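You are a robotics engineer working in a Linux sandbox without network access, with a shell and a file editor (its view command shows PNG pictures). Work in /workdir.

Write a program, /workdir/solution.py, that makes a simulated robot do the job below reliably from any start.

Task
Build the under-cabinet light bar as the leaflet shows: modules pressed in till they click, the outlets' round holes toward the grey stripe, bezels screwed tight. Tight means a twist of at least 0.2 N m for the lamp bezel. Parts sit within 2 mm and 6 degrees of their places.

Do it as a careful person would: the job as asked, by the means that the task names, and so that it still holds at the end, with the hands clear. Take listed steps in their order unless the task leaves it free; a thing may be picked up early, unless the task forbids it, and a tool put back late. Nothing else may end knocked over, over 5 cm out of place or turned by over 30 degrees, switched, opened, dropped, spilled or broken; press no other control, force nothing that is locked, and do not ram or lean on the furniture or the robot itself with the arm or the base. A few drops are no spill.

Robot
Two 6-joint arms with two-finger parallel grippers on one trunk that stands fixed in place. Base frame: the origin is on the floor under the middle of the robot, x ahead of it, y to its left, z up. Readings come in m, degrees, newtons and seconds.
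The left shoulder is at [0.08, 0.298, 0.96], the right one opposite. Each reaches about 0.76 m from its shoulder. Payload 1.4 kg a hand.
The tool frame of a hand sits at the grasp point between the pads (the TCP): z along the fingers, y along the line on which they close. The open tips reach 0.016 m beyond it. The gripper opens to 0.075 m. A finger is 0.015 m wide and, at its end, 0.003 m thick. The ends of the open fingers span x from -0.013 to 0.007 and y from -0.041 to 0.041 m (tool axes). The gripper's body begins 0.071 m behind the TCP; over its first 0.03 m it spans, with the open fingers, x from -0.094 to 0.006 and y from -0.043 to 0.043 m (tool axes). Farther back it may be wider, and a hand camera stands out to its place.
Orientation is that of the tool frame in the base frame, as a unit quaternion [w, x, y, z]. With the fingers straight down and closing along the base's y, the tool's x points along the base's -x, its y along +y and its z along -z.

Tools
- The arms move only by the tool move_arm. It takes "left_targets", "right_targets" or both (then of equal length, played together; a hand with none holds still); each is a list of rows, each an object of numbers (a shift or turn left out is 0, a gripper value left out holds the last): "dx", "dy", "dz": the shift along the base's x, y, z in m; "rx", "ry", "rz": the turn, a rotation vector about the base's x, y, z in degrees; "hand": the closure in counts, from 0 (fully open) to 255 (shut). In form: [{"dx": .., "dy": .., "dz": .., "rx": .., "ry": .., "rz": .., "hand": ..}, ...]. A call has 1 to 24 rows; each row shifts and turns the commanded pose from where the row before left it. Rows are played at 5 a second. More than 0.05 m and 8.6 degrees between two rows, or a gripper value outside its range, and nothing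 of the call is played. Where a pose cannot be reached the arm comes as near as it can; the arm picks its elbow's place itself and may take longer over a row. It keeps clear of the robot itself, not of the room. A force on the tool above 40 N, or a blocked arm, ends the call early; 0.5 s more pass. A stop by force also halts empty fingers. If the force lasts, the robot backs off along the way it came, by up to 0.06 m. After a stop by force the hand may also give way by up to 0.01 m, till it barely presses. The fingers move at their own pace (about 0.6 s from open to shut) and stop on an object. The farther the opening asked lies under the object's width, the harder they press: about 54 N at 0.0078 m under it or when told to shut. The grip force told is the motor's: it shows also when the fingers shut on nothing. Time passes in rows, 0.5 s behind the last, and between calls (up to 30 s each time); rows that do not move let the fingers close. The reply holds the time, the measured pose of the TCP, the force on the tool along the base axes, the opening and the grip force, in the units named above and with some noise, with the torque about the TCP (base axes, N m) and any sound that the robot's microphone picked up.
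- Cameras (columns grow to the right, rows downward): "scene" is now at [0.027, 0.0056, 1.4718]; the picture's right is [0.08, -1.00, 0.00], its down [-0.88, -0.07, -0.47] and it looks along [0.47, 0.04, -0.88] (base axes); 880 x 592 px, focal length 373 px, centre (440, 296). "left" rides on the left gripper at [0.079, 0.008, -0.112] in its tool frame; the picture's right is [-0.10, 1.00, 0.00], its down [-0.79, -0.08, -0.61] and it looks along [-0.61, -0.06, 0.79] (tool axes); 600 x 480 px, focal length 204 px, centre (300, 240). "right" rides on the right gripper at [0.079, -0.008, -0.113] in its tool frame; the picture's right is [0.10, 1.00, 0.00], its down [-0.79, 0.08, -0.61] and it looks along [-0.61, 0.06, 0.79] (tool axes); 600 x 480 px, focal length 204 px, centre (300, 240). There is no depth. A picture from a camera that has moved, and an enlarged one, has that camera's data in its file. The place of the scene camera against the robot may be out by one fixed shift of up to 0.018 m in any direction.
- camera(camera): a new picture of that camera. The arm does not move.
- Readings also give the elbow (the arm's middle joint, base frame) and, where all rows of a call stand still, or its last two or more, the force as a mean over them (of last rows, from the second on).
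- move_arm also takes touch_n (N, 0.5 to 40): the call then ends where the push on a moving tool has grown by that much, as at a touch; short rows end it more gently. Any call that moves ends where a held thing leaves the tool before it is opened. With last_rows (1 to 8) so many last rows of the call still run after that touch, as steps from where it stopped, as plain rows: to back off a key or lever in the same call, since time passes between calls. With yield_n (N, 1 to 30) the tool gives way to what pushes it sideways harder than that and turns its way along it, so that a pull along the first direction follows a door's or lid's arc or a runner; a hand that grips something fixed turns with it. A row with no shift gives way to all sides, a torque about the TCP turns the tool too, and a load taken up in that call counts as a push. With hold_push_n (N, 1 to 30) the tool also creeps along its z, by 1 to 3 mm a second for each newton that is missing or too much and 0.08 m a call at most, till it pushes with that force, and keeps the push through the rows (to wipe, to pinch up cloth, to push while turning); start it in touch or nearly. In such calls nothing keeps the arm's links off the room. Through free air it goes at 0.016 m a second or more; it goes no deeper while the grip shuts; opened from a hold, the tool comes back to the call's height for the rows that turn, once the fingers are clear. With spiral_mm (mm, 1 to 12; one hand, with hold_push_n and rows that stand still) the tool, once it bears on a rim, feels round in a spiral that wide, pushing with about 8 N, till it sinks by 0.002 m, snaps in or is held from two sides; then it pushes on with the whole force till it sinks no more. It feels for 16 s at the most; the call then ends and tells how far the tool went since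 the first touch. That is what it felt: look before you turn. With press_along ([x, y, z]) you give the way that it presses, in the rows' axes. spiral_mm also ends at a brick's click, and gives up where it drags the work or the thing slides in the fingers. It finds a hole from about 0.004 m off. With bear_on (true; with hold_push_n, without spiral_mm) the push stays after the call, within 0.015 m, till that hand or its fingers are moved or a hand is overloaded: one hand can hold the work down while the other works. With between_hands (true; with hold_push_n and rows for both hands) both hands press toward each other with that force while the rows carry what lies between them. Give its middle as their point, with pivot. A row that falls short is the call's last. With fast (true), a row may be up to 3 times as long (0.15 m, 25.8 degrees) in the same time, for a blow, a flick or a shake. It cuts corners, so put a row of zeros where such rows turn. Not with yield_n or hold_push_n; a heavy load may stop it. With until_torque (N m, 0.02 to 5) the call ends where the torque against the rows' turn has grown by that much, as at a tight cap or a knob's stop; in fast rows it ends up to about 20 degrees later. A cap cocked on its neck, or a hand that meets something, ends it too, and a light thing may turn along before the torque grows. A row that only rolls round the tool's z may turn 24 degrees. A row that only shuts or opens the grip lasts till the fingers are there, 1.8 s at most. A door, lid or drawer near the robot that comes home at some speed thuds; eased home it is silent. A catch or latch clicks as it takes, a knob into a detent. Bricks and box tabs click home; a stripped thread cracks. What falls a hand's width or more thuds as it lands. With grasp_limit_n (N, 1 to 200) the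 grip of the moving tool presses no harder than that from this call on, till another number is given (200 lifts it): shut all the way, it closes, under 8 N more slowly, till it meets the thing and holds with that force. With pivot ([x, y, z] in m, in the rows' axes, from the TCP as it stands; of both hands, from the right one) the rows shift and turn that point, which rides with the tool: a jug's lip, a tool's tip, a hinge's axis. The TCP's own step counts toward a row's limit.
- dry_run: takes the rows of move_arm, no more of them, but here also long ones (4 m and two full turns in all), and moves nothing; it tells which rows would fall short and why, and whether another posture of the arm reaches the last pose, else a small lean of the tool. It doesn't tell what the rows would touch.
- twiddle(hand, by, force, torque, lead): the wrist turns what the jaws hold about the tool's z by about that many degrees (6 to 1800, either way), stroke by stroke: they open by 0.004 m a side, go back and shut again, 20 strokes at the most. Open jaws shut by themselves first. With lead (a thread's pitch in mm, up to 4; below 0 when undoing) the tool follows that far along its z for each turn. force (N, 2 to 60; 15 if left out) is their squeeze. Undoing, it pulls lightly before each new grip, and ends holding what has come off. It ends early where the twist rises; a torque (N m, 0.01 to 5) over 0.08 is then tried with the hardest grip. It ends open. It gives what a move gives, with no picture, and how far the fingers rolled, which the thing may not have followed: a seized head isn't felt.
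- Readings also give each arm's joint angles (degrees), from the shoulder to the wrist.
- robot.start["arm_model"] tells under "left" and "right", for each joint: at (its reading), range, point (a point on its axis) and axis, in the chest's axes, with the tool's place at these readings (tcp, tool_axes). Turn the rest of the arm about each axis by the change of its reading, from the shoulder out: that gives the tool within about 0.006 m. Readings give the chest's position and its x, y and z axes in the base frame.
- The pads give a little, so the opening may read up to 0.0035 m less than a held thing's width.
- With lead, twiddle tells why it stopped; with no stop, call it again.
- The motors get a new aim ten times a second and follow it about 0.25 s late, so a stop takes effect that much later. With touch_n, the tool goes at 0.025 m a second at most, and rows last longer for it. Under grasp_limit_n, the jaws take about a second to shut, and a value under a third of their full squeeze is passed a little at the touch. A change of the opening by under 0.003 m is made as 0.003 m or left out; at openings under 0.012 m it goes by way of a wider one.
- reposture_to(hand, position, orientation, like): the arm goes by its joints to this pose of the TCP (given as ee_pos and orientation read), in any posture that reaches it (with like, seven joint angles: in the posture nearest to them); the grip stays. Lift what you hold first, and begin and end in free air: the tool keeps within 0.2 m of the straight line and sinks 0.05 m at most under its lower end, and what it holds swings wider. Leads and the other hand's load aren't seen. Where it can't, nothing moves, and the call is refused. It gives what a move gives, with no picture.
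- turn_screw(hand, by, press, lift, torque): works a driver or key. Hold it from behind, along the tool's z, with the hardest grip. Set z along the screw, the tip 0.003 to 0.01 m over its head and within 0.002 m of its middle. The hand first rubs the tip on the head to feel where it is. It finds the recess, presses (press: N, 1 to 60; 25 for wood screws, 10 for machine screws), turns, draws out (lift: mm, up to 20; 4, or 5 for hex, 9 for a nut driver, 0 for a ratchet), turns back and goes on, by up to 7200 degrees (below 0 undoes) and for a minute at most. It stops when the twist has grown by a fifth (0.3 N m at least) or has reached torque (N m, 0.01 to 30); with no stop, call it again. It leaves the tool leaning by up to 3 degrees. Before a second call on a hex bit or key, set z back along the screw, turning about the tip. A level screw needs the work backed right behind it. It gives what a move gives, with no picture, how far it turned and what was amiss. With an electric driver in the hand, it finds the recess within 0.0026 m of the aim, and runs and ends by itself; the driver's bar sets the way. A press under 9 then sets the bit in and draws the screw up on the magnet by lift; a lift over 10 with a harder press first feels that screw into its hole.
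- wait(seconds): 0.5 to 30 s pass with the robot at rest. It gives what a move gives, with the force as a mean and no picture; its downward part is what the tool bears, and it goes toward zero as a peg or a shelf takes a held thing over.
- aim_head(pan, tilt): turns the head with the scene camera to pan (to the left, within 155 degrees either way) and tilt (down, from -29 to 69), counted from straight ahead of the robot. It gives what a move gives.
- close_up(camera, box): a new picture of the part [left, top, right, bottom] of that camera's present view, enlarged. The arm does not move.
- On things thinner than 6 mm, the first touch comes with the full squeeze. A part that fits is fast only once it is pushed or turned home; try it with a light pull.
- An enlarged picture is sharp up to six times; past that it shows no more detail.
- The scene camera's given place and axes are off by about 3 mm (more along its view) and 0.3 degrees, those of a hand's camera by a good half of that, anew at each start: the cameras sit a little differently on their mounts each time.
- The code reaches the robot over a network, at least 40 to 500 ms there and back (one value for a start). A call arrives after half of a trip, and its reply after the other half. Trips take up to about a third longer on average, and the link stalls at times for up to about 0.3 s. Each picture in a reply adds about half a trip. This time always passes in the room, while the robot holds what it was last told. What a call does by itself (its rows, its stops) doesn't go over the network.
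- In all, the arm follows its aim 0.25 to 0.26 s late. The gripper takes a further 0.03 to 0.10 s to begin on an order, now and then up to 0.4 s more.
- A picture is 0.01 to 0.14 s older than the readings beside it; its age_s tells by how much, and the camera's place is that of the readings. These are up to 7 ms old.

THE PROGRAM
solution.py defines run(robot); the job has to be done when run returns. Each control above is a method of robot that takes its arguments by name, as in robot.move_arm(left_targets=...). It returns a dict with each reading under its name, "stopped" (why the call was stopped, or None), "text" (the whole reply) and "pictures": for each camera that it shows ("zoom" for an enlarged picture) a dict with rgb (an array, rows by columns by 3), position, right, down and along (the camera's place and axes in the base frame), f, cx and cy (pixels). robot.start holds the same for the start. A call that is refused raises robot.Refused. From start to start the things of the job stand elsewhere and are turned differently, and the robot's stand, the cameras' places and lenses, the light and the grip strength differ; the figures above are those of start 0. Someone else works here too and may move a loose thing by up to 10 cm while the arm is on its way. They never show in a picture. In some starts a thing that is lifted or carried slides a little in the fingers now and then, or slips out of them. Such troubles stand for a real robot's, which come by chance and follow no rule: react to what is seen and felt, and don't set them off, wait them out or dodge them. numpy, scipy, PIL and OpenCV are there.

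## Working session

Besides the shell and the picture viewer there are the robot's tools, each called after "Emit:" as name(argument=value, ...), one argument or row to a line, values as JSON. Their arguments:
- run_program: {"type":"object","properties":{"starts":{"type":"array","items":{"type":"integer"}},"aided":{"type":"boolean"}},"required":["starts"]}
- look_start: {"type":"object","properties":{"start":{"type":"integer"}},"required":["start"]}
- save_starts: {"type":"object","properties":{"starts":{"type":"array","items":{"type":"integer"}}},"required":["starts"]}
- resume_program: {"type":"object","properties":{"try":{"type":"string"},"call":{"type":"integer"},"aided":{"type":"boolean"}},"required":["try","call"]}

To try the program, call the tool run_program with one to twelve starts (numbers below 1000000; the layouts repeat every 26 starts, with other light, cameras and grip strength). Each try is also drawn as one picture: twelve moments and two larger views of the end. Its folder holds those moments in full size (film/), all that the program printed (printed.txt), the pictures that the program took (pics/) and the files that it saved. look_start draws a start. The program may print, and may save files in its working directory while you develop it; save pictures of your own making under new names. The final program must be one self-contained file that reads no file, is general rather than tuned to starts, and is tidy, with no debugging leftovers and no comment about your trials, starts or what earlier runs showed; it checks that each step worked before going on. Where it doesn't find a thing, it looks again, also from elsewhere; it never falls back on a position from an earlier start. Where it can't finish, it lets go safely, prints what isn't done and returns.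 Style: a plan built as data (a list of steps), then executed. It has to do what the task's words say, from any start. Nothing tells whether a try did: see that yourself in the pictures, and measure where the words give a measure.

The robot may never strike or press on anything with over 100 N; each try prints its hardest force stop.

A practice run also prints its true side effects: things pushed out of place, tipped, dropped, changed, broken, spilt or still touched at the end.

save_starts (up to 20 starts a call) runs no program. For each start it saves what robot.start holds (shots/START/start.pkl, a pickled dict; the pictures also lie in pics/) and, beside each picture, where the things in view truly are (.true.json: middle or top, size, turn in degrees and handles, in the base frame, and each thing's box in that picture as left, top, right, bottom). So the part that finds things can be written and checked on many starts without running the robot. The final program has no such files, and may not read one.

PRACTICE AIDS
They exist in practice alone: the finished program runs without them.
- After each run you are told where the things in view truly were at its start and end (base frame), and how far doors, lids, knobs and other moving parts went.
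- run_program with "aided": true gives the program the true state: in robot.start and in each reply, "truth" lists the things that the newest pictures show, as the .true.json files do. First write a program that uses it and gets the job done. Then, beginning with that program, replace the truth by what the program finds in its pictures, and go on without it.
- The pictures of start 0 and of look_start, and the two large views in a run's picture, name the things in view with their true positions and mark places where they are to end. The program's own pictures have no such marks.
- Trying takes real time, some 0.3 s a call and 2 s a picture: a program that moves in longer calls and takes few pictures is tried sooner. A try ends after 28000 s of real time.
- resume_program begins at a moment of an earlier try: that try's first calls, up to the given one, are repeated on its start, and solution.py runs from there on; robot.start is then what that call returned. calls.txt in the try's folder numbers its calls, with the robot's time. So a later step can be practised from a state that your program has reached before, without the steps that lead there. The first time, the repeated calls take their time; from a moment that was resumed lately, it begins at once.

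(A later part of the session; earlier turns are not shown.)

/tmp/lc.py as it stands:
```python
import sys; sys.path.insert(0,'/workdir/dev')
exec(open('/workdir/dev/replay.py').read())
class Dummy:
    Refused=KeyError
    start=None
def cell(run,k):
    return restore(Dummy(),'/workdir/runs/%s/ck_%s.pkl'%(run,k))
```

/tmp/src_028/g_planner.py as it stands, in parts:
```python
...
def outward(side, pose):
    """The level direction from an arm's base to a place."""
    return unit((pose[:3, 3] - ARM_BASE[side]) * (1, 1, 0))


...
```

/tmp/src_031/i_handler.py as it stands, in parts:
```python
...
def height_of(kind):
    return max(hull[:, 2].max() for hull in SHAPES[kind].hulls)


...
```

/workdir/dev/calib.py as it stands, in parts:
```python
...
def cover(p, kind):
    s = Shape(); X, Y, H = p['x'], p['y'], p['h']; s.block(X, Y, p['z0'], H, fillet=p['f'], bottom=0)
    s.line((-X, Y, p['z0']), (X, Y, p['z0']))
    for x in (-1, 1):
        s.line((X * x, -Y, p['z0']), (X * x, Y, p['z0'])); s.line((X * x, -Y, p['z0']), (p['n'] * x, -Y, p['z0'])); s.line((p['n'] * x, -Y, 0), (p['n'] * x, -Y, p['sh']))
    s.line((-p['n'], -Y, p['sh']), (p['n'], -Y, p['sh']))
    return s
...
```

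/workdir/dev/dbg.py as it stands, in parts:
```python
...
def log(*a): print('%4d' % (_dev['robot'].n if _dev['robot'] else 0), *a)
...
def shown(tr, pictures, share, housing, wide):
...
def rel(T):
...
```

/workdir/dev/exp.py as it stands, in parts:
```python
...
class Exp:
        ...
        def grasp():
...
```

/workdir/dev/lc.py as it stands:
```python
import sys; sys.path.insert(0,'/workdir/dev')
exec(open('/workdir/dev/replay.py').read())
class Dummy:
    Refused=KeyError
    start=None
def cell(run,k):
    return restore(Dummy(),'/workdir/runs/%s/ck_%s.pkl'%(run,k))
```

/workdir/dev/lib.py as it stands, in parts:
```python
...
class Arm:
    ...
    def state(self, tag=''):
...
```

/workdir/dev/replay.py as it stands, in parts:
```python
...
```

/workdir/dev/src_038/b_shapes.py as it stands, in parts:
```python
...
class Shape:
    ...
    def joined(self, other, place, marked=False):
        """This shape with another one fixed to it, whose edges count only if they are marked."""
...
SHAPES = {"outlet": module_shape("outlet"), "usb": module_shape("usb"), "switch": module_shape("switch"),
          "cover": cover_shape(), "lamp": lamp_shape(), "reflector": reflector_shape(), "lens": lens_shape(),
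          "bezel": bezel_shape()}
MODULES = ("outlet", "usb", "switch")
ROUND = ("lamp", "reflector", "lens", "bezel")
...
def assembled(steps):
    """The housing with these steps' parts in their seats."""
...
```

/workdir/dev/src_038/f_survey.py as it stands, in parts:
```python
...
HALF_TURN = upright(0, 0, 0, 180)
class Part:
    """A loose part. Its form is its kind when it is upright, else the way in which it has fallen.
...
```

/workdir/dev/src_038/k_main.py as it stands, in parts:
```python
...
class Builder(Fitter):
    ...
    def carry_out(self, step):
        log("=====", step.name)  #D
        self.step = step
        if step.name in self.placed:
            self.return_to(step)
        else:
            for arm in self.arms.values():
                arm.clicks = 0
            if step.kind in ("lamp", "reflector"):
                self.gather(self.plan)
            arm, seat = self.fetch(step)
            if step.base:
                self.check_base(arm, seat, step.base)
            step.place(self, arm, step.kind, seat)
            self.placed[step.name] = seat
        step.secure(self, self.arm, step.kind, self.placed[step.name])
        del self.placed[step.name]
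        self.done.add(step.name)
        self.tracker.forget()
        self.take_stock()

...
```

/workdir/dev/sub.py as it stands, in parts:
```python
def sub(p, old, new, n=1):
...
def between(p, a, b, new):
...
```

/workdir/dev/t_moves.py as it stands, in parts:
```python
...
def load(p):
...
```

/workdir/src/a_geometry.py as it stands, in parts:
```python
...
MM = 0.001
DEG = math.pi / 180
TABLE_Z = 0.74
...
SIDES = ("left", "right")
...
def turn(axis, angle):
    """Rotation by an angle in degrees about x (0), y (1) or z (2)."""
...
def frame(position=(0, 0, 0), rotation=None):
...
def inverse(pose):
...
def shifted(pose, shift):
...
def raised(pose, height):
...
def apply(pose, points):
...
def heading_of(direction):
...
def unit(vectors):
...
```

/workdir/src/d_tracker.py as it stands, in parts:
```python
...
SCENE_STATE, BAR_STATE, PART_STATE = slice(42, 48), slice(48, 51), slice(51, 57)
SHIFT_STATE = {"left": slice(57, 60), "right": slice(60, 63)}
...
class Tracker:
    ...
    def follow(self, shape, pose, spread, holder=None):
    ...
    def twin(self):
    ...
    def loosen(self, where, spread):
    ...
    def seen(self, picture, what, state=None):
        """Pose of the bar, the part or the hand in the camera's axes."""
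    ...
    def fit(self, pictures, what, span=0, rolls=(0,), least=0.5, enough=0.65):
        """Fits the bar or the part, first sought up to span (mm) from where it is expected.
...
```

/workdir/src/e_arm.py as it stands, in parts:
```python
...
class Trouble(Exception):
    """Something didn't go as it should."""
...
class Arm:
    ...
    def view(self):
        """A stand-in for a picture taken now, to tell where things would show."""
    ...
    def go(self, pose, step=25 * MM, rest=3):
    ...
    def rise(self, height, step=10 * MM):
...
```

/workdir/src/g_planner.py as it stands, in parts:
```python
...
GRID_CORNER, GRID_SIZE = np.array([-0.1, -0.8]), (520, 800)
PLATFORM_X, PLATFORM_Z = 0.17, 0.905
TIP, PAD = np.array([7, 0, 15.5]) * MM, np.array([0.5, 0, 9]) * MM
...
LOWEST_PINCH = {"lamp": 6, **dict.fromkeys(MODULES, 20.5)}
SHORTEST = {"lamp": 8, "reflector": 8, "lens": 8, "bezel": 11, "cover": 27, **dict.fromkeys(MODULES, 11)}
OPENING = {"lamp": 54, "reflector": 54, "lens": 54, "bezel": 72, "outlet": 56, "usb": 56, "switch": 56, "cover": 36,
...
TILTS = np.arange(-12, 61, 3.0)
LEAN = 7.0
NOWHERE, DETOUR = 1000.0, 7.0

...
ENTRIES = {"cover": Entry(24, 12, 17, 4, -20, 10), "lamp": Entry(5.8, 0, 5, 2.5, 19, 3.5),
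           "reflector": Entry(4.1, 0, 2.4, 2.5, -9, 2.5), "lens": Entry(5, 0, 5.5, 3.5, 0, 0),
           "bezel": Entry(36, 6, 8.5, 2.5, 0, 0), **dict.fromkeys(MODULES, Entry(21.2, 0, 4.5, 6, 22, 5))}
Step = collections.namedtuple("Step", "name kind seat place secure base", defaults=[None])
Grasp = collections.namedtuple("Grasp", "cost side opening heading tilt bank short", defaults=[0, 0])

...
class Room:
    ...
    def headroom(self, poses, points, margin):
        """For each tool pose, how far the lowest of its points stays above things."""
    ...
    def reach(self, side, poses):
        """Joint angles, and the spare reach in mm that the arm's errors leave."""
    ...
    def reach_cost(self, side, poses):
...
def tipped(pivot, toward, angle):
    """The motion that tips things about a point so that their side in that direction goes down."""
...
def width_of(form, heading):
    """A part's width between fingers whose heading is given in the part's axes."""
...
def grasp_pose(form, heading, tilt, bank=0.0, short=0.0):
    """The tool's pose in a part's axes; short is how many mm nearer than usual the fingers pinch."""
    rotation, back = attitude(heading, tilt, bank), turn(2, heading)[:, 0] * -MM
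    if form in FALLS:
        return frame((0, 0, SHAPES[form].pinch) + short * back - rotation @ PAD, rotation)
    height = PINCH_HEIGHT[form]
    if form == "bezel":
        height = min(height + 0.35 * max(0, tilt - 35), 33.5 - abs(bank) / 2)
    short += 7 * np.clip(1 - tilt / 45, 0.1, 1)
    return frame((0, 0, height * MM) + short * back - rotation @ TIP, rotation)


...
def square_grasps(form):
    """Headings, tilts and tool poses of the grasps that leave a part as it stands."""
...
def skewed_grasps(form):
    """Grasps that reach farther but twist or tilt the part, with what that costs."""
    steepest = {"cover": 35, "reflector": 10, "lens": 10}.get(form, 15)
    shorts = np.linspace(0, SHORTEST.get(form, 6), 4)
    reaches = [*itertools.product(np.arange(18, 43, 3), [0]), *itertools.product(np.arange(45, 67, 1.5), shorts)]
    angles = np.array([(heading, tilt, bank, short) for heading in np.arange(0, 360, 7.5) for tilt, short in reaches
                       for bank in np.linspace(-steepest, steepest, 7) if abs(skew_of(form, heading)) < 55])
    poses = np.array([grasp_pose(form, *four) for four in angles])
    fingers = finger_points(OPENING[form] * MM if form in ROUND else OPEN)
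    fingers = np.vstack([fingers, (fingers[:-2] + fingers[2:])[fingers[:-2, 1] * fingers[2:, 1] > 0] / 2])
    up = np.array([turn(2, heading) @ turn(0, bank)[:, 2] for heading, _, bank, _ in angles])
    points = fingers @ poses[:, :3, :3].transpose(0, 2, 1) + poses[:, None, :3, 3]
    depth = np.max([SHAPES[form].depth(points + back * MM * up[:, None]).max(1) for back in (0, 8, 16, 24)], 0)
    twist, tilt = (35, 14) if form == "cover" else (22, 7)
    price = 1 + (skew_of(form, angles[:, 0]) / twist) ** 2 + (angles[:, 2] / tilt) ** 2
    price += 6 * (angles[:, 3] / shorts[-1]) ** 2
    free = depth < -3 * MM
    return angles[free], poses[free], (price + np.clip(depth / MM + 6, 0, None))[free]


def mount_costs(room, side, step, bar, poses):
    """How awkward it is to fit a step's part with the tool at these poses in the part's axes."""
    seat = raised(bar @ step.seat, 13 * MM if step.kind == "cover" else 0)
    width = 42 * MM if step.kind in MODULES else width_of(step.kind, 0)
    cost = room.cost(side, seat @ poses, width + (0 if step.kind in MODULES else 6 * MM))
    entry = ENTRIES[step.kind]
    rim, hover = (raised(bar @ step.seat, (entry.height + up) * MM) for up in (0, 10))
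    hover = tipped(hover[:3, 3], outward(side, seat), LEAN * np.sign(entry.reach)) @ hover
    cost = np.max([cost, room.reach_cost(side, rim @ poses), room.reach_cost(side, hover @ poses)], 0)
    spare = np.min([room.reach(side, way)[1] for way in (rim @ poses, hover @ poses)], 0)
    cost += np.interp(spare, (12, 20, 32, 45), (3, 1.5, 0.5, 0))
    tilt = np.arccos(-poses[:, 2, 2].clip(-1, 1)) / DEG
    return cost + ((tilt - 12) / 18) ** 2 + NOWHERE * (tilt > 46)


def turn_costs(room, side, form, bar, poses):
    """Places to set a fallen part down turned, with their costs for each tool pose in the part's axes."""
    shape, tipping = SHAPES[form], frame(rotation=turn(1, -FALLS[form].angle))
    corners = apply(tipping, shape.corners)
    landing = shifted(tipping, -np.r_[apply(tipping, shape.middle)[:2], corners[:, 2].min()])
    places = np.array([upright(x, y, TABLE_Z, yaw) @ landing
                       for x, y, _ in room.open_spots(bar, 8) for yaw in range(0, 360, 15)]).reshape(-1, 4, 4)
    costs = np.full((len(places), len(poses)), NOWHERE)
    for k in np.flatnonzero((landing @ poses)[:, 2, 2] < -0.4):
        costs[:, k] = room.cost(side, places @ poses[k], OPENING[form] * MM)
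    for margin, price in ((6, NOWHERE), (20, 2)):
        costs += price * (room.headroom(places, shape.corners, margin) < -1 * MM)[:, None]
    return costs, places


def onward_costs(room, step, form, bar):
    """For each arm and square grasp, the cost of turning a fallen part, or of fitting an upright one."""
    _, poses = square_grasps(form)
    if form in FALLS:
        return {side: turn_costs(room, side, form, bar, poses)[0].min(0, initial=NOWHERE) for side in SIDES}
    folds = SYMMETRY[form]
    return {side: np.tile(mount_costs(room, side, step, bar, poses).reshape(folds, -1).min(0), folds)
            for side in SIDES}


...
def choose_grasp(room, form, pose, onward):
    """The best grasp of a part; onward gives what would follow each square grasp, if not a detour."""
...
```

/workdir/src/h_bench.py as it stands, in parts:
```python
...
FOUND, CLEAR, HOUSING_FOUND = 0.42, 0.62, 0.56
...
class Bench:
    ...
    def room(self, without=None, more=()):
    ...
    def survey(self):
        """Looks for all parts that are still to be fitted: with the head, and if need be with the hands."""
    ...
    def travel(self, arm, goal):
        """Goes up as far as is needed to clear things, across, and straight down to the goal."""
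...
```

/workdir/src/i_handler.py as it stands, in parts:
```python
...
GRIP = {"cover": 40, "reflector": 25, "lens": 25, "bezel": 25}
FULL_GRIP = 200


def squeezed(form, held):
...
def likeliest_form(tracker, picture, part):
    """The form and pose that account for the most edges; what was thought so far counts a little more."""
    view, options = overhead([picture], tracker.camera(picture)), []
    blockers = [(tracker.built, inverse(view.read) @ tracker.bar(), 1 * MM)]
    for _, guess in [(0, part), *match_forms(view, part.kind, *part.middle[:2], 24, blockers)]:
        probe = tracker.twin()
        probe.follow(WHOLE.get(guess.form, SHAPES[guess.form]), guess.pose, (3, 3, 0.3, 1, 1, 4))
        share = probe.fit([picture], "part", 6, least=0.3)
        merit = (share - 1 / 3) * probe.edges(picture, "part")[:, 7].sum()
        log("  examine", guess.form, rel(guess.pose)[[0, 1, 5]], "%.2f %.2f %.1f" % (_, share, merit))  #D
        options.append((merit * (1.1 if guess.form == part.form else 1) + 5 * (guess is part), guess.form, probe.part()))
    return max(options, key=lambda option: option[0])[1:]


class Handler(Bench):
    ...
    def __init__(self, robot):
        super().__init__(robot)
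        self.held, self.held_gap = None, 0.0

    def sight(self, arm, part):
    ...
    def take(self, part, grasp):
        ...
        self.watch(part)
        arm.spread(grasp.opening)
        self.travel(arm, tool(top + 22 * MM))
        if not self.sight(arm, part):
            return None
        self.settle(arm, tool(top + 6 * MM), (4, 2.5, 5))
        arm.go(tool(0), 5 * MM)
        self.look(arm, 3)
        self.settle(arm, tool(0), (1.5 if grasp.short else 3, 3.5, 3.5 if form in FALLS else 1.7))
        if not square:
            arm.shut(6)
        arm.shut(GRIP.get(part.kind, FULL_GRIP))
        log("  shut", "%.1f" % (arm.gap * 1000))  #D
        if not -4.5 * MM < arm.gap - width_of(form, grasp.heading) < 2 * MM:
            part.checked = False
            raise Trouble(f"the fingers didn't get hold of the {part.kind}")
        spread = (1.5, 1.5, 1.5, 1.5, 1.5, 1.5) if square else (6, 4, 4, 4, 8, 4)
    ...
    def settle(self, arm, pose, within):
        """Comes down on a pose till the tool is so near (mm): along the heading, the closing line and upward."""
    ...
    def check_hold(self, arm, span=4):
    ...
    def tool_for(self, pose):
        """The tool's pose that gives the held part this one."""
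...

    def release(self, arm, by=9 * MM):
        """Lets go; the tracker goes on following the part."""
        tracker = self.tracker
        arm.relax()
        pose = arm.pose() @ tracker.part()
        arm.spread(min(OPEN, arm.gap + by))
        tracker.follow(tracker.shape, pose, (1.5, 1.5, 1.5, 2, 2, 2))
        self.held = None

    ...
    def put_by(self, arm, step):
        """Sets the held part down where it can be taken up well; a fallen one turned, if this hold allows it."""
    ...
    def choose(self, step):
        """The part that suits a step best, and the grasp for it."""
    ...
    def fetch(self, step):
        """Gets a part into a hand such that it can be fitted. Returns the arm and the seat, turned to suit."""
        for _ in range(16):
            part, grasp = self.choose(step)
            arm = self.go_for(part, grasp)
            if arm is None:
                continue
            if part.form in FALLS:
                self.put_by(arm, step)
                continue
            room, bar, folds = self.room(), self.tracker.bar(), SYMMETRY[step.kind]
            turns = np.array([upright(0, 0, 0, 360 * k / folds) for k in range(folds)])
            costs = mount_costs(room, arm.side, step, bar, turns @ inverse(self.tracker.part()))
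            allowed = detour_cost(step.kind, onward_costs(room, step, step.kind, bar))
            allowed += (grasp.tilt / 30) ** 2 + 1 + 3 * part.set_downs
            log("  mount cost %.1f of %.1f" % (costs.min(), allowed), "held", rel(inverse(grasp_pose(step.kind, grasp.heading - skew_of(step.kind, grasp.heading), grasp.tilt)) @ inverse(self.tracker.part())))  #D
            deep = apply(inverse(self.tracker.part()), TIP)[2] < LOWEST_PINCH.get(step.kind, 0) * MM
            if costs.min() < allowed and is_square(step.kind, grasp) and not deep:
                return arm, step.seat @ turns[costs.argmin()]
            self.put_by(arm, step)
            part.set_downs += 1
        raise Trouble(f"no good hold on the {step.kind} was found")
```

```bash
cd /workdir; sed -n 200,354p src/b_shapes.py; sed -n 1,80p src/f_survey.py | grep -n "class Part" ; grep -n "class Part" -A45 src/f_survey.py
```

```text
    shape.cone(8.5, 15.6, 7.2, 20.6)
    shape.circle(19.4, 15.6)
    shape.circle(19.4, 0.5, weight=0.5)
    shape.circle(19.4, 11.6, weight=0.3)
    shape.circle(19.4, 8.35, weight=0.3)
    shape.circle(8.5, 15.6, weight=0.3)
    shape.circle(7.2, 20.6, weight=0.5)
    return shape


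def reflector_shape():
    shape = Shape()
    shape.cone(19.25, 0, 19.25, 10.9)
    shape.circle(19.25, 10.9)
    shape.circle(19.25, 0.8, weight=0.3)
    shape.circle(16.3, 10.9)
    shape.circle(16.3, 6.4, weight=0.7)
    shape.circle(9.1, 3.4)
    shape.circle(9.1, 0.8, weight=0.5)
    shape.openings = [(16.3, 10.9), (9.1, 3.4)]
    return shape


def lens_shape():
    shape = Shape()
    shape.cone(19.3, 4, 19.3, 10.05)
    shape.circle(19.3, 10.05)
    shape.circle(19.3, 4)
    return shape


def bezel_shape():
    shape = Shape()
    shape.cone(28, 0, 28.7, 30)
    shape.cone(28.5, 30, 28, 37.3, outline=False)
    shape.circle(26.3, 39)
    shape.circle(15.8, 39, -1)
    shape.circle(28, 0.1, weight=0.5)
    return shape


def stacks_shape():
    """The space to keep out of, round the loosely stacked lamp parts."""
    shape = Shape()
    for y in SOCKETS:
        shape.cone(38, 0, 38, 48, y=y)
    return shape


def leaflet_shape():
    """A board that leans back from its foot."""
    shape = Shape()
    shape.line((0, -207, 0), (0, 207, 0))
    for y in (-207, 207):
        shape.line((0, y, 0), (38, y, 60), step=1)
    for x in range(0, 160, 4):
        shape.box((x - 2, 200), (-209, 209), (0, 1.65 * x + 9))
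    return shape


def hand_shape(gap):
    """Fingers and gripper body in the tool frame."""
    shape = Shape()
    half = gap / MM / 2
    for side in (-1, 1):
        tip = [(x, side * (half + y), 15.5) for x in (-6, 7.2) for y in (0.3, 2.8)]
        knee = [(x, side * (half + y), -12) for x in (-26, 7.6) for y in (0.3, 8)]
        root = [(x, side * (half + y), -60) for x in (-60, 8.5) for y in (2, 29)]
        shape.solid(tip + knee)
        shape.solid(knee + root)
    shape.box((-94, 9), (-70, 70), (-101, -68))
    return shape


BAR, STACKS, LEAFLET = bar_shape(), stacks_shape(), leaflet_shape()
SHAPES = {"outlet": module_shape("outlet"), "usb": module_shape("usb"), "switch": module_shape("switch"),
          "cover": cover_shape(), "lamp": lamp_shape(), "reflector": reflector_shape(), "lens": lens_shape(),
          "bezel": bezel_shape()}
MODULES = ("outlet", "usb", "switch")
ROUND = ("lamp", "reflector", "lens", "bezel")
LOOSE = ("reflector", "lens")
MARKED = ("cover", "usb", "switch", "bezel")


def cut_slot(shape):
    shape.solids, shape.hulls = [], []
    shape.box((-40, 40), (1.6, 7.75), (0.2, 29.9))
    shape.box((-40, 40), (-7.75, 7.75), (24.6, 29.9))
    shape.line((-12.9, -7.75, 24.6), (12.9, -7.75, 24.6))
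    for side in (-1, 1):
        shape.box((20.9 * side, 40 * side), (-7.75, 7.75), (0.2, 29.9))
        shape.box((12.9 * side, 40 * side), (-7.75, -3.8), (0.2, 29.9))
        rim = [(x * side, y, 0.2) for x, y in ((12.9, -7.75), (12.9, -3.8), (20.9, -3.8), (20.9, 1.6), (0, 1.6))]
        for a, b in zip([(12.9 * side, -7.75, 24.6), *rim], rim):
            shape.line(a, b, step=0.8, trim=0.7)


def whole_shape(kind):
    """A part's shape with what tells its underside from its top."""
    shape = copy.deepcopy(SHAPES[kind])
    shape.samples[:, 11] = np.minimum(shape.samples[:, 11], 1)
    if kind == "cover":
        cut_slot(shape)
    if kind in MODULES:
        shape.block(15.8, 12.7, 0, 1.4, top=0, bottom=0.3)
    if kind == "lens":
        shape.cone(15.9, 0, 15.9, 4)
        shape.cone(19.3, 10.05, 4, 12, outline=False)
    if kind == "bezel":
        shape.cone(28, 37.3, 26.3, 39, outline=False)
    for radius in {"lamp": (3.4,), "reflector": (10.1, 19.3), "lens": (15.9,), "bezel": (25.3, 28.1)}.get(kind, ()):
        shape.circle(radius, 0, rise=-1, weight=0.5)
    return shape


WHOLE = {kind: whole_shape(kind) for kind in SHAPES}

# A fallen part is turned by an angle, and so tips into the next way to lie, till it is upright.
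Fall = collections.namedtuple("Fall", "kind then angle")
FALLS = {}


def add_fall(kind, way, up, pinch, then=None, angle=78):
    form, then = f"{kind} {way}", f"{kind} {then}" if then else kind
    FALLS[form], SHAPES[form] = Fall(kind, then, angle), Fallen(WHOLE[kind], up, SHAPES[then].rest[2, :3], pinch)


def add_falls():
    for kind in MODULES:
        add_fall(kind, "on its side", (0, 0.988, 0.156), (0, 0, 21))
        add_fall(kind, "on end", (0.985, 0, 0.174), (0, 0, 21))
        add_fall(kind, "upside down", (0, 0, -1), (0, 0, 19), "on its side")
    for kind, low, high in (("lamp", 4, 14), ("reflector", 0, 13), ("lens", 0, 13), ("bezel", 18, 24)):
        add_fall(kind, "on its side", (1, 0, 0), (0, 0, high))
        add_fall(kind, "upside down", (0, 0, -1), (0, 0, low), "on its side", 90 if kind in LOOSE else 84)
    add_fall("lamp", "leaning", (0.375, 0, -0.927), (0, 0, 4), "on its side", 66)
    add_fall("cover", "on end", (1, 0, 0), (24, 0, 17), angle=80)
    add_fall("cover", "on its other end", (-1, 0, 0), (-24, 0, 17), angle=80)
    for way, up in (("on its back", (0, -1, 0)), ("on its face", (0, 1, 0)), ("upside down", (0, 0, -1))):
        add_fall("cover", way, up, (24, 0, 15), "on end", 90)


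add_falls()


def height_of(form):
    return SHAPES[form].corners[:, 2].max()


def assembled(steps):
    """The housing with these steps' parts in their seats."""
    shape = BAR
    for step in steps:
        shape = shape.joined(SHAPES[step.kind], step.seat, step.kind in MARKED)
    return shape
11:class Part:
11:class Part:
12-    """A loose part. Its form is its kind when it is upright, else the way in which it has fallen.
13-
14-    It is checked once that form is certain. An outlet's or a cover's yaw may be out by a half turn till it is sure.
15-    """
16-
17-    def __init__(self, form, pose, facing=1.0, checked=False):
18-        self.kind = FALLS[form].kind if form in FALLS else form
19-        self.form, self.pose, self.checked, self.belief, self.set_downs = form, pose, checked, 0.0, 0
20-        self.weigh(facing)
21-
22-    @property
23-    def sure(self):
24-        return self.checked and self.belief > 0.3
25-
26-    @property
27-    def standing(self):
28-        return self.form == self.kind and self.pose[2, 3] < TABLE_Z + 1.5 * MM and lean_of(self.pose) < 2
29-
30-    @property
31-    def middle(self):
32-        return apply(self.pose, SHAPES[self.form].middle)
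33-
34-    def near(self, other, distance):
35-        return norm((self.middle - other.middle)[:2]) < distance
36-
37-    def weigh(self, facing):
38-        """Adds what a picture tells of the way it faces. Tells whether the pose stays."""
39-        belief = self.belief + facing
40-        self.pose, self.belief = self.pose if belief >= 0 else self.pose @ HALF_TURN, min(abs(belief), 1.5)
41-        return belief >= 0
42-
43-
44-def overhead(pictures, camera_pose):
45-    """The head's pictures joined into one that looks straight down from the same eye."""
46-    eye, axes = camera_pose[:3, 3], np.array([[0.0, -1, 0], [-1, 0, 0], [0, 0, -1]])
47-    f, centre = MAP_SCALE * (eye[2] - TABLE_Z), MAP_SCALE * np.array([AREA_Y[1] - eye[1], AREA_X[1] - eye[0]])
48-    size = tuple(int(MAP_SCALE * np.ptp(span)) for span in (AREA_Y, AREA_X))
49-    rgb = np.zeros((size[1], size[0], 3), np.uint8)
50-
51-    def lens(focal, middle):
52-        return np.array([[focal, 0, middle[0] - 0.5], [0, focal, middle[1] - 0.5], [0, 0, 1]])
53-
54-    for picture in pictures:
55-        warp = lens(picture.f, picture.centre) @ camera_pose[:3, :3].T @ axes @ np.linalg.inv(lens(f, centre))
56-        cv2.warpPerspective(picture.rgb, warp, size, rgb, cv2.INTER_LINEAR | cv2.WARP_INVERSE_MAP,
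```

```bash
cd /workdir; cp -r src dev/src_040; cat > /tmp/ed41.py <<'EOF'
exec(open('/workdir/dev/sub.py').read())
sub('g_planner.py','''SHORTEST = {"lamp": 8, "reflector": 8, "lens": 8, "bezel": 11, "cover": 27, **dict.fromkeys(MODULES, 11)}''',
'''SHORTEST = {"cover": 27, **dict.fromkeys(MODULES, 11)}''')
sub('g_planner.py','''    shorts = np.linspace(0, SHORTEST.get(form, 6), 4)
''','''    shorts = np.unique(np.linspace(0, SHORTEST.get(form, 0), 4))
''')
sub('g_planner.py','''    price += 6 * (angles[:, 3] / shorts[-1]) ** 2
''','''    price += 6 * (angles[:, 3] / SHORTEST.get(form, 1)) ** 2
''')
sub('g_planner.py','''    short += 7 * np.clip(1 - tilt / 45, 0.1, 1)
''','''    if form == "lens":
        height = np.interp(tilt, (42, 48), (height, 3.5))
    short += np.interp(tilt, (0, 45), (7, 0))
''')
sub('i_handler.py','(1.5 if grasp.short else 3, 3.5,','(1.8 if grasp.tilt > 44 else 3, 3.5,')
sub('g_planner.py','''Step = collections.namedtuple("Step", "name kind seat place secure base", defaults=[None])
''','')
between('g_planner.py','def mount_costs(room, side, step, bar, poses):','def turn_costs(','''class Step(collections.namedtuple("Step", "name kind seat place secure base", defaults=[None])):
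    """A part's kind and seat, the ways to place and to secure it, and the step whose loose part it covers."""

    def costs(self, room, side, bar, poses):
        """How awkward it is to fit the part with the tool at these poses in the part's axes."""
        seat = raised(bar @ self.seat, 13 * MM if self.kind == "cover" else 0)
        gap = 42 * MM if self.kind in MODULES else width_of(self.kind, 0) + 6 * MM
        entry = ENTRIES[self.kind]
        rim, hover = (raised(bar @ self.seat, (entry.height + up) * MM) for up in (0, 10))
        hover = tipped(hover[:3, 3], outward(side, seat), LEAN * np.sign(entry.reach)) @ hover
        ways = rim @ poses, hover @ poses
        cost = np.max([room.cost(side, seat @ poses, gap), *(room.reach_cost(side, way) for way in ways)], 0)
        spare = np.min([room.reach(side, way)[1] for way in ways], 0)
        cost += np.interp(spare, (12, 20, 32, 45), (3, 1.5, 0.5, 0))
        tilt = np.arccos(-poses[:, 2, 2].clip(-1, 1)) / DEG
        return cost + ((tilt - 12) / 18) ** 2 + NOWHERE * (tilt > 46)


class Sweep:
    """The errand of drawing a far round part nearer with the overhanging face of an end cover."""
    kind = "cover"

    def __init__(self, room, part):
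        self.room, self.part = room, part
        self.ways = {side: list(self.free_ways(side)) for side in SIDES}

    def free_ways(self, side):
        """Prices, the cover's first poses and its shifts."""
        part, corners = self.part, SHAPES[self.part.form].corners
        behind = (corners[:, 0] + corners[:, 2]).max() + SWEEP_GAP
        level = max(4 * MM, height_of(part.form) - 12 * MM)
        for sign, angle in itertools.product((-1, 1), range(20, 76, 5)):
            axes = turn(2, heading_of(outward(side, part.pose)) + sign * angle)
            push, rotation = sign * axes[:, 1], axes @ turn(0, -sign * 45)
            edge = part.pose[:3, 3] - (behind - level) * push + (0, 0, level)
            start = frame(edge - rotation @ (29, sign * 7.75, 0) * MM, rotation)
            for length in np.arange(0, 61, 10) * MM:
                shift, gain = length * push, (length - SWEEP_GAP) * math.sin(angle * DEG) / MM
                if any(self.room.headroom(shifted(pose, shift)[None], SHAPES[form].corners, 4)[0] < -1 * MM
                       for form, pose in ((part.form, part.pose), (self.kind, start))):
                    break
                for pose in (start, start @ HALF_TURN) if gain > 10 else ():
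                    yield abs(gain - 28) / 4, pose, shift

    def way_costs(self, side, poses):
        """For each way, how awkward it is with the tool at these poses in the cover's axes."""
        costs = [price + np.max([self.room.cost(side, shifted(start, share * shift) @ poses, width_of(self.kind, 0))
                                 for share in (0, 0.5, 1)], 0) for price, start, shift in self.ways[side]]
        return np.reshape(costs, (-1, len(poses)))

    def costs(self, room, side, bar, poses):
        return self.way_costs(side, poses).min(0, initial=NOWHERE)


''')
sub('g_planner.py','LEAN = 7.0\n','LEAN, SWEEP_GAP = 7.0, 5 * MM\n')
sub('g_planner.py','''    return {side: np.tile(mount_costs(room, side, step, bar, poses).reshape(folds, -1).min(0), folds)
            for side in SIDES}''','''    return {side: np.tile(step.costs(room, side, bar, poses).reshape(folds, -1).min(0), folds) for side in SIDES}''')
sub('i_handler.py','costs = mount_costs(room, arm.side, step, bar, turns @ inverse(self.tracker.part()))','costs = step.costs(room, arm.side, bar, turns @ inverse(self.tracker.part()))')
sub('i_handler.py','return arm, step.seat @ turns[costs.argmin()]','return arm, turns[costs.argmin()]')
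sub('i_handler.py','''such that it can be fitted. Returns the arm and the seat, turned to suit."""''','''as a step or errand needs it. Returns the arm and the best of the part's like turns."""''')
sub('k_main.py','''            arm, seat = self.fetch(step)
''','''            if step.kind == "cover":
                self.draw_in(step, assembled([other for other in self.plan if other.kind not in ROUND]))
            arm, like = self.fetch(step)
            seat = step.seat @ like
''')
sub('j_fitter.py','''        probe = tracker.twin()
        probe.built = assembled(others).joined(tracker.shape, inverse(tracker.bar()) @ arm.pose() @ tracker.part())
''','''        probe = self.probe(arm, assembled(others))
''')
sub('i_handler.py','''    def release(self, arm''','''    def probe(self, arm, built):
        """A twin of the tracker, to look past the held part at another one."""
        tracker, probe = self.tracker, self.tracker.twin()
        probe.built = built.joined(tracker.shape, inverse(tracker.bar()) @ arm.pose() @ tracker.part())
        return probe

    def release(self, arm''')
open('/workdir/src/i_handler.py','a').write('''
    def sweeps(self, built):
        """Errands for the round parts that will hardly be within reach once the housing has this shape."""
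        bar, anyhow = self.tracker.bar(), dict.fromkeys(SIDES, 0)
        for part in self.parts:
            if part.pose[0, 3] > bar[0, 3] and part.form in ROUND:
                later = self.room(part, [(built, bar)])
                later.shifts = {side: shift - (REACH_RESERVE, 0, 0) for side, shift in later.shifts.items()}
                if choose_grasp(later, part.form, part.pose, anyhow).cost >= NOWHERE:
                    sweep = Sweep(self.room(part), part)
                    log("far", part.kind, rel(part.pose)[:2], [len(w) for w in sweep.ways.values()])  #D
                    if min(map(np.min, onward_costs(sweep.room, sweep, sweep.kind, bar).values())) < NOWHERE:
                        yield sweep

    def sweep(self, arm, sweep):
        """Lowers the held cover behind a far part, and draws that nearer."""
        tracker, part = self.tracker, sweep.part
        _, start, shift = sweep.ways[arm.side][sweep.way_costs(arm.side, inverse(tracker.part())[None]).argmin()]
        log("  sweep", rel(start), shift * 1000)  #D
        self.travel(arm, self.tool_for(raised(start, 25 * MM)))
        tracker.loosen(PART_STATE, np.ones(6))
        self.check_hold(arm)
        probe = self.probe(arm, tracker.built)
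        probe.follow(SHAPES[part.form], part.pose, (6, 6, 0.1, 0, 0, 0))
        picture = arm.picture(apply(probe.seen(arm.view(), "part"), (0, 0, 0)), 0.05)
        share = probe.fit([picture], "part", 14, least=FOUND)
        shown(probe, [picture], share, 0, False)  #D
        if share < FOUND:
            raise Trouble(f"the far {part.kind} isn't where it was")
        start = shifted(start, (probe.part() - part.pose)[:3, 3] * (1, 1, 0))
        log("  swept from", (probe.part() - part.pose)[:3, 3] * 1000)  #D
        arm.go(self.tool_for(start), 5 * MM)
        self.settle(arm, self.tool_for(start), (3, 3, 2))
        arm.go(self.tool_for(shifted(start, shift)), 3 * MM)
        log("  swept to", rel(inverse(shifted(start, shift)) @ arm.pose() @ tracker.part()), arm.reply[arm.side + "_ft_force"])  #D
        part.pose = shifted(part.pose, shift - SWEEP_GAP * unit(shift))
        arm.rise(30 * MM)
        self.check_hold(arm, 12)

    def draw_in(self, step, built):
        """Uses a step's cover, before it is fitted, to draw in the parts that lie too far out."""
        while self.sweeps_left and (sweep := next(self.sweeps(built), None)):
            self.sweeps_left -= 1
            arm, _ = self.fetch(sweep)
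            self.sweep(arm, sweep)
            self.put_by(arm, step)
            self.survey()
''')
sub('i_handler.py','''        self.held, self.held_gap = None, 0.0
''','''        self.held, self.held_gap, self.sweeps_left = None, 0.0, 6
''')
sub('i_handler.py','FULL_GRIP = 200\n','FULL_GRIP = 200\nREACH_RESERVE = 5 * MM\n')
EOF
python /tmp/ed41.py; grep -n "mount_costs" src/* dev/*.py | head; cat dev/sub.py; grep -n "def restore" -A22 dev/dbg.py
```

```text
dev/t_plan.py:29:            mc=mount_costs(r,g.side,step,bar,np.array([upright(0,0,0,a)@gp for a in np.arange(SYMMETRY[p.kind])*360/SYMMETRY[p.kind]])).min()
def sub(p, old, new, n=1):
    p = '/workdir/src/' + p; s = open(p).read(); assert old in s, (p, old); open(p, 'w').write(s.replace(old, new, n))
def between(p, a, b, new):
    p = '/workdir/src/' + p; s = open(p).read(); i = s.index(a); j = len(s) if b is None else s.index(b, i); open(p, 'w').write(s[:i] + new + s[j:])
47:def restore(robot, path, Cell=None):
48-    memo = {}
49-    class U(pickle.Unpickler):
50-        def persistent_load(self, p):
51-            if p[0] == 'shape': return SHAPES[p[1]]
52-            if p[2] not in memo: memo[p[2]] = object.__new__(globals()[p[1]]); memo[p[2]].__dict__.update(p[3])
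53-            return memo[p[2]]
54-    state = U(open(path, 'rb')).load()
55-    r = Counted(robot, state['n']); r.__dict__['start'] = state['start']
56-    cell = Builder(r, make_plan()); cell.__dict__.update(state['cell']); cell.tracker.__dict__.update(state['tracker'])
57-    for s, a in cell.arms.items(): a.__dict__.update(state['arms'][s])
58-    t = cell.tracker; k = len(Tracker().state) - len(t.state); t.state, t.cov = np.pad(t.state, (0, k)), np.pad(t.cov, (0, k))
59-    cell.arm = cell.arms[state.get('side', 'left')]
60-    if 'step' in state: cell.step = next(s for s in cell.plan if s.name == state['step'])
61-    else:
62-        k = 18 - sum(cell.needed.values()); cell.done = {s.name for s in cell.plan[:k]}; cell.informed = cell.calibrated = True; cell.take_stock()
63-    return cell
64-def truth(robot, *names, camera='scene'):
65-    for t in robot.camera(camera=camera).get('truth', []):
66-        if any(n in t['name'] for n in names): log('   T', t['name'], t['centre'], t['yaw'], t['tilt'], {k: v for k, v in t.items() if k not in ('name', 'centre', 'size', 'yaw', 'tilt', 'foot_top_z', 'box')})
67-def quiet():
68-    """keeps the tool's reply short: the log goes to out.txt"""
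69-    sys.stdout = open('out.txt', 'w', buffering=1)
```

```bash
cd /workdir; python - <<'EOF'
exec(open('/workdir/dev/sub.py').read())
sub('g_planner.py','''                if any(self.room.headroom(shifted(pose, shift)[None], SHAPES[form].corners, 4)[0] < -1 * MM
                       for form, pose in ((part.form, part.pose), (self.kind, start))):
                    break
''','''                room = min(self.room.headroom(shifted(pose, shift)[None], SHAPES[form].corners, 4)[0]
                           for form, pose in ((part.form, part.pose), (self.kind, start)))
                if room < -1 * MM or abs(part.pose[1, 3] + shift[1]) > max(TABLE_SIDE, abs(part.pose[1, 3])):
                    break
''')
sub('g_planner.py','PLATFORM_X, PLATFORM_Z = 0.17, 0.905','PLATFORM_X, PLATFORM_Z, TABLE_SIDE = 0.17, 0.905, 0.36')
s=open('/workdir/dev/t_plan.py').read().replace('mount_costs(r,g.side,step,bar,','step.costs(r,g.side,bar,'); open('/workdir/dev/t_plan.py','w').write(s)
EOF
cat > dev/t_sweep.py <<'EOF'
exec(open('/workdir/dev/lc.py').read())
cells=pickle.load(open('/workdir/dev/cells.pkl','rb'))
def log(*a): pass
anyhow=dict.fromkeys(SIDES,0)
for s in sorted(cells):
  for sh in map(int,sys.argv[1:]):
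    name,st,cov,M=cells[s]; c=cell(name,0); tr=c.tracker; tr.state,tr.cov=st.copy(),cov; t=time.time()
    for a in SIDES: tr.state[SHIFT_STATE[a]]=(sh,0,0)
    c.parts=[Part(p.kind,M@p.pose,checked=True) for p in c.parts]; c.mishaps=[]; c.leaflet=M@c.leaflet
    built=assembled([o for o in c.plan if o.kind not in ROUND]); bar=tr.bar(); msg=[]
    for k in range(6):
        sw=next(c.sweeps(built),None)
        if sw is None: break
        p,g=c.choose(sw); on=onward_costs(sw.room,sw,'cover',bar); side=min(SIDES,key=lambda a:on[a].min()); ang,poses=square_grasps('cover'); j=on[side].argmin()
        w=sw.way_costs(side,poses[j][None]); price,start,shift=sw.ways[side][w.argmin()]
        msg.append('%s%s %s tilt %d (ok %s) cost %.1f shift %s first grasp %s %d %.0f;'%(sw.part.kind,rel(sw.part.pose)[:2].round(),side[0],ang[j,1],ang[on[side]<100,1].min(),w.min(),(shift[:2]*1000).round(),g.side[0],g.tilt,g.cost))
        sw.part.pose=shifted(sw.part.pose,shift-SWEEP_GAP*unit(shift))
    worst=max((choose_grasp(c.room(p,[(built,bar)]),p.form,p.pose,anyhow).cost,p.kind) for p in c.parts)
    print(s,sh,'%.0fs'%(time.time()-t),*msg,'worst %.0f %s'%worst,flush=True)
EOF
python dev/t_sweep.py -12 > /tmp/o1.txt & python dev/t_sweep.py -27 > /tmp/o2.txt; wait; cat /tmp/o1.txt /tmp/o2.txt
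```

```text
0 -12 5s worst 14 switch
1 -12 1s worst 2 switch
2 -12 1s worst 10 cover
3 -12 3s worst 22 usb
4 -12 1s worst 1 bezel
5 -12 4s lens[ 770. -357.] r tilt 54 (ok 36.0) cost 2.7 shift [-21.  21.] first grasp r 42 5; worst 1010 lens
6 -12 1s worst 6 cover
7 -12 2s bezel[687. -20.] l tilt 42 (ok 36.0) cost 1.7 shift [-16.  37.] first grasp r 39 3; worst 11 cover
8 -12 1s worst 22 bezel
9 -12 3s worst 4 outlet
10 -12 1s bezel[680.  -5.] r tilt 39 (ok -12.0) cost 0.7 shift [-20. -35.] first grasp r 39 1; worst 19 outlet
11 -12 1s worst 6 outlet
12 -12 3s lens[704. -26.] r tilt 42 (ok -12.0) cost 2.8 shift [-40.   5.] first grasp l 27 8; worst 13 lens
0 -27 5s worst 17 switch
1 -27 1s worst 6 switch
2 -27 2s worst 10 cover
3 -27 3s worst 43 usb
4 -27 1s worst 2 bezel
5 -27 6s lens[ 770. -357.] r tilt 57 (ok 48.0) cost 6.5 shift [-13.  15.] first grasp l 18 13; bezel[731. 171.] l tilt 48 (ok 36.0) cost 0.6 shift [-39. -32.] first grasp l 18 10; worst 1013 lens
6 -27 3s worst 12 cover
7 -27 2s bezel[687. -20.] l tilt 51 (ok 45.0) cost 3.5 shift [-37. -16.] first grasp r 45 6; worst 23 usb
8 -27 6s bezel[687. -51.] r tilt 39 (ok -12.0) cost 1.0 shift [-19. -35.] first grasp l 0 7; bezel[768. 323.] l tilt 54 (ok 48.0) cost 1.4 shift [-28. -53.] first grasp l 54 2; bezel[743. 274.] l tilt 42 (ok 36.0) cost 1.4 shift [-31.  39.] first grasp l 42 2; worst 15 cover
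9 -27 1s worst 16 outlet
10 -27 2s bezel[680.  -5.] r tilt 45 (ok 36.0) cost 2.5 shift [-20. -35.] first grasp r 45 3; bezel[768. 196.] l tilt 60 (ok 51.0) cost 4.3 shift [-37. -33.] first grasp l 57 8; worst 26 outlet
11 -27 1s worst 16 outlet
12 -27 4s lens[704. -26.] r tilt 48 (ok 39.0) cost 9.9 shift [-29.   6.] first grasp l 39 16; lens[680. -21.] r tilt 39 (ok -12.0) cost 4.7 shift [-30.   0.] first grasp l 39 10; worst 23 lens
```

```bash
cd /workdir; cat > /tmp/t5.py <<'EOF'
exec(open('/workdir/dev/lc.py').read())
cells=pickle.load(open('/workdir/dev/cells.pkl','rb'))
name,st,cov,M=cells[5]; c=cell(name,0); tr=c.tracker; tr.state,tr.cov=st.copy(),cov
c.parts=[Part(p.kind,M@p.pose,checked=True) for p in c.parts]; c.mishaps=[]; c.leaflet=M@c.leaflet
for p in c.parts: print(p.kind, rel(p.pose)[[0,1,5]].round())
print(rel(tr.bar()), rel(c.leaflet))
r=c.room()
img=np.clip((r.top-TABLE_Z)/0.06*255,0,255).astype(np.uint8)[::-1,::-1]
cv2.imwrite('/tmp/room5.png',img)
EOF
python /tmp/t5.py; ls shots/5/pics
```

```text
cover [579. 230. -90.]
cover [ 454. -385.  -82.]
outlet [ 649. -327.  -72.]
outlet [ 358. -135.  -63.]
usb [ 311. -215.    0.]
switch [ 446. -250.  165.]
lamp [329.  66.   0.]
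lamp [305. 160.   0.]
lamp [452. -97.   0.]
reflector [ 434. -151.    0.]
reflector [625. 109.   0.]
reflector [407.  -2.   0.]
lens [ 377. -220.    0.]
lens [ 648. -235.    0.]
lens [ 770. -357.    0.]
bezel [ 634. -143.    0.]
bezel [623. -25.   0.]
bezel [731. 171.   0.]
[525.4 -79.7 773.    0.    0.    0. ] [ 702.2 -103.1  740.     0.     0.     1.5]
000_left.json
000_left.png
000_left.true.json
000_right.json
000_right.png
000_right.true.json
000_scene.json
000_scene.png
000_scene.true.json
```

View /tmp/room5.png

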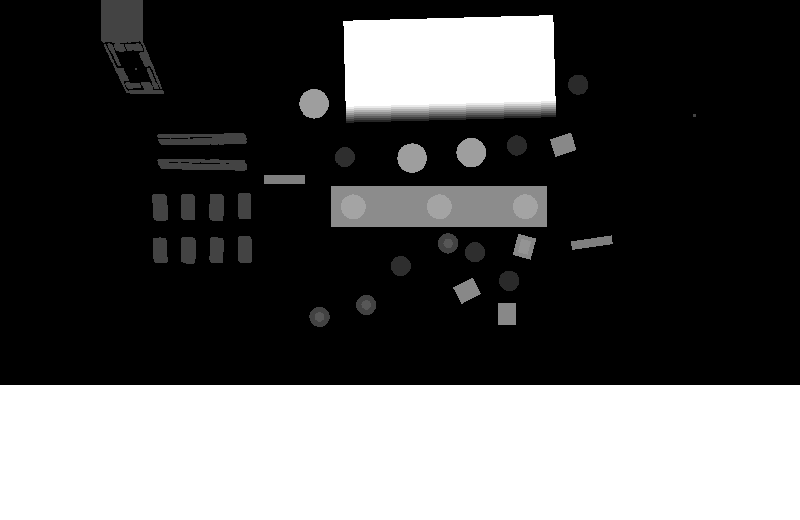

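View /workdir/shots/5/pics/000_scene.png

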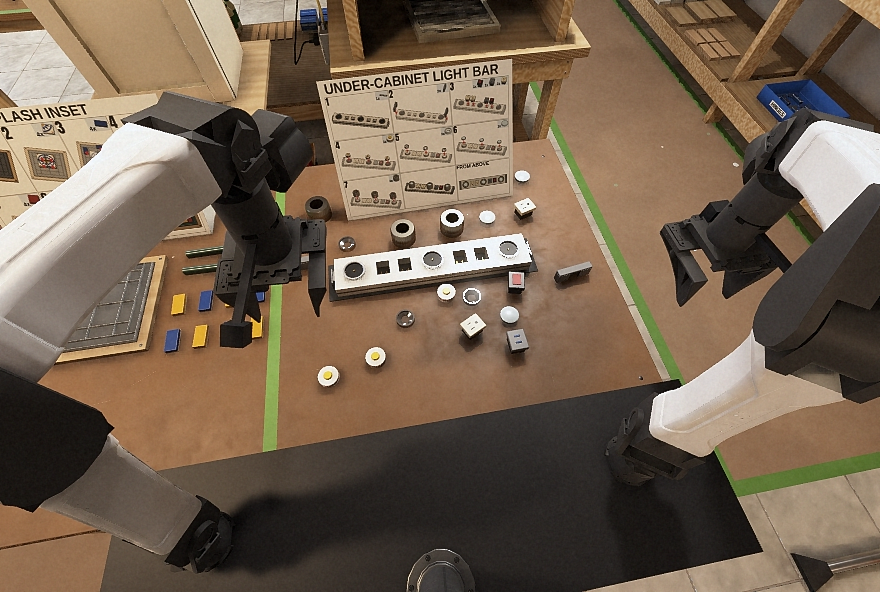

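```bash
cd /workdir; python - <<'EOF'
exec(open('/workdir/dev/sub.py').read())
sub('g_planner.py','''    def __init__(self, room, part):
        self.room, self.part = room, part
''','''    def __init__(self, room, bar, part):
        self.room, self.part, self.aside = room, part, (part.pose - bar)[1, 3]
''')
sub('g_planner.py','abs(part.pose[1, 3] + shift[1]) > max(TABLE_SIDE, abs(part.pose[1, 3]))','abs(self.aside + shift[1]) > max(TABLE_SIDE, abs(self.aside))')
sub('g_planner.py','0.905, 0.36','0.905, 0.33')
sub('i_handler.py','Sweep(self.room(part), part)','Sweep(self.room(part), bar, part)')
EOF
python dev/t_sweep.py -12 > /tmp/o1.txt & python dev/t_sweep.py -22 > /tmp/o2.txt; wait; cat /tmp/o1.txt /tmp/o2.txt | grep tilt; python - <<'EOF'
import json,glob
for s in range(13):
    t=json.load(open('/workdir/shots/%d/pics/000_scene.true.json'%s))
    if s==0: print(t if isinstance(t,dict) and len(str(t))<600 else str(t)[:600])
EOF
```

```text
5 -12 4s lens[ 770. -357.] r tilt 54 (ok 36.0) cost 2.7 shift [-21.  21.] first grasp r 42 5; worst 1010 lens
7 -12 2s bezel[687. -20.] l tilt 42 (ok 36.0) cost 1.7 shift [-16.  37.] first grasp r 39 3; worst 11 cover
10 -12 1s bezel[680.  -5.] r tilt 39 (ok -12.0) cost 0.7 shift [-20. -35.] first grasp r 39 1; worst 19 outlet
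12 -12 3s lens[704. -26.] r tilt 42 (ok -12.0) cost 2.8 shift [-40.   5.] first grasp l 27 8; worst 13 lens
5 -22 4s lens[ 770. -357.] r tilt 54 (ok 42.0) cost 4.5 shift [-21.  21.] first grasp l 18 11; worst 1013 lens
7 -22 1s bezel[687. -20.] l tilt 48 (ok 42.0) cost 2.5 shift [-37. -16.] first grasp r 42 5; worst 20 usb
8 -22 6s bezel[687. -51.] r tilt 39 (ok -12.0) cost 0.7 shift [-22. -33.] first grasp l 54 5; bezel[768. 323.] l tilt 51 (ok 45.0) cost 1.1 shift [-28. -53.] first grasp l 51 1; bezel[743. 274.] l tilt 42 (ok 33.0) cost 0.9 shift [-31.  39.] first grasp l 42 1; worst 14 cover
10 -22 2s bezel[680.  -5.] r tilt 42 (ok 33.0) cost 1.6 shift [-20. -35.] first grasp r 42 2; bezel[768. 196.] l tilt 60 (ok 48.0) cost 1.8 shift [-37. -33.] first grasp l 54 4; worst 22 outlet
12 -22 3s lens[704. -26.] r tilt 39 (ok 33.0) cost 5.2 shift [-39.   8.] first grasp l 36 11; lens[670. -19.] r tilt 27 (ok -12.0) cost 3.8 shift [-30.  -5.] first grasp l 33 9; worst 20 lens
{'time_s': 0.0, 'things': [{'name': 'reflector', 'centre': [0.64, 0.439, 0.746], 'size': [0.038, 0.038, 0.011], 'yaw': 83.0, 'tilt': 0, 'foot_top_z': [0.74, 0.751]}, {'name': 'frosted lens', 'centre': [0.233, -0.004, 0.746], 'size': [0.039, 0.039, 0.012], 'yaw': -53.0, 'tilt': 0, 'foot_top_z': [0.74, 0.752], 'box': [446, 369, 465, 389]}, {'name': 'reflector', 'centre': [0.545, 0.397, 0.746], 'size': [0.038, 0.038, 0.011], 'yaw': 177.0, 'tilt': 0, 'foot_top_z': [0.74, 0.751], 'box': [289, 232, 302, 248]}, {'name': 'frosted lens', 'centre': [0.401, 0.008, 0.746], 'size': [0.039, 0.039, 0.012], '
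```

```bash
cd /workdir; cat >> /tmp/t5.py <<'EOF'
def log(*a): pass
for a in SIDES: tr.state[SHIFT_STATE[a]]=(-12,0,0)
p=[p for p in c.parts if p.kind=='lens'][-1]; anyhow=dict.fromkeys(SIDES,0)
ang,poses=square_grasps('cover')
sw=Sweep(c.room(p),tr.bar(),p); w=sw.way_costs('right',poses)
for (price,start,shift),row in zip(sw.ways['right'],w): print((shift[:2]*1000).round(), round(price,1), row.min().round(1), ang[row.argmin()])
for d in ((0,0),(-17,17),(-30,20),(-20,-20),(-25,0),(-35,0),(-45,0)):
    print(d, choose_grasp(c.room(p),'lens',shifted(p.pose,(d[0]*MM,d[1]*MM,0)),anyhow))
p.pose=shifted(p.pose,(-.0175,.0175,0))
sw=Sweep(c.room(p),tr.bar(),p); w=sw.way_costs('right',poses)
for (price,start,shift),row in zip(sw.ways['right'],w): print((shift[:2]*1000).round(), round(price,1), row.min().round(1), ang[row.argmin()])
EOF
python /tmp/t5.py | tail -n +20 | awk 'NR%2==1 || /Grasp/'
```

```text
[-13.  15.] 4.3 5.0 [ 0. 57.]
[-14.  14.] 4.1 4.6 [ 0. 54.]
[-21.  21.] 2.2 2.7 [ 0. 54.]
[-15.  13.] 3.9 5.1 [ 0. 54.]
[-23.  19.] 1.9 3.0 [ 0. 54.]
[-16.  11.] 3.8 8.1 [ 0. 48.]
[-25.  17.] 1.6 6.0 [ 0. 48.]
[-17.  10.] 3.6 1017.2 [ 0. 33.]
[-26.  15.] 1.3 1014.9 [ 0. 33.]
[-35.  20.] 0.9 1014.5 [ 0. 33.]
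[-18.   8.] 3.5 1017.2 [  0. -12.]
[-27.  13.] 1.1 1014.8 [  0. -12.]
[-36.  17.] 1.2 1014.9 [  0. -12.]
[-45.  21.] 3.6 1017.3 [  0. -12.]
[-19.   7.] 3.4 1017.2 [ 0. -6.]
[-28.  10.] 1.0 1014.7 [ 0. -6.]
[-38.  13.] 1.5 1015.2 [ 0. -6.]
[-47.  17.] 3.9 1017.6 [ 0. -6.]
[-57.  20.] 6.3 1020.1 [ 0. -6.]
(0, 0) Grasp(cost=np.float64(1013.0003996451542), side='left', opening=0.054, heading=np.float64(320.0), tilt=np.float64(39.0), bank=0, short=0)
(-17, 17) Grasp(cost=np.float64(1010.4645185350273), side='right', opening=0.054, heading=np.float64(0.0), tilt=np.float64(60.0), bank=0, short=0)
(-30, 20) Grasp(cost=np.float64(1008.6629092433046), side='right', opening=0.054, heading=np.float64(0.0), tilt=np.float64(54.0), bank=0, short=0)
(-20, -20) Grasp(cost=np.float64(21.747469755978855), side='right', opening=0.054, heading=np.float64(352.5), tilt=np.float64(55.5), bank=np.float64(0.0), short=np.float64(0.0))
(-25, 0) Grasp(cost=np.float64(7.386161049849581), side='right', opening=0.054, heading=np.float64(0.0), tilt=np.float64(54.0), bank=0, short=0)
(-35, 0) Grasp(cost=np.float64(3.842916775717881), side='right', opening=0.054, heading=np.float64(0.0), tilt=np.float64(54.0), bank=0, short=0)
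(-45, 0) Grasp(cost=np.float64(1.0034117365544848), side='right', opening=0.054, heading=np.float64(0.0), tilt=np.float64(51.0), bank=0, short=0)
```

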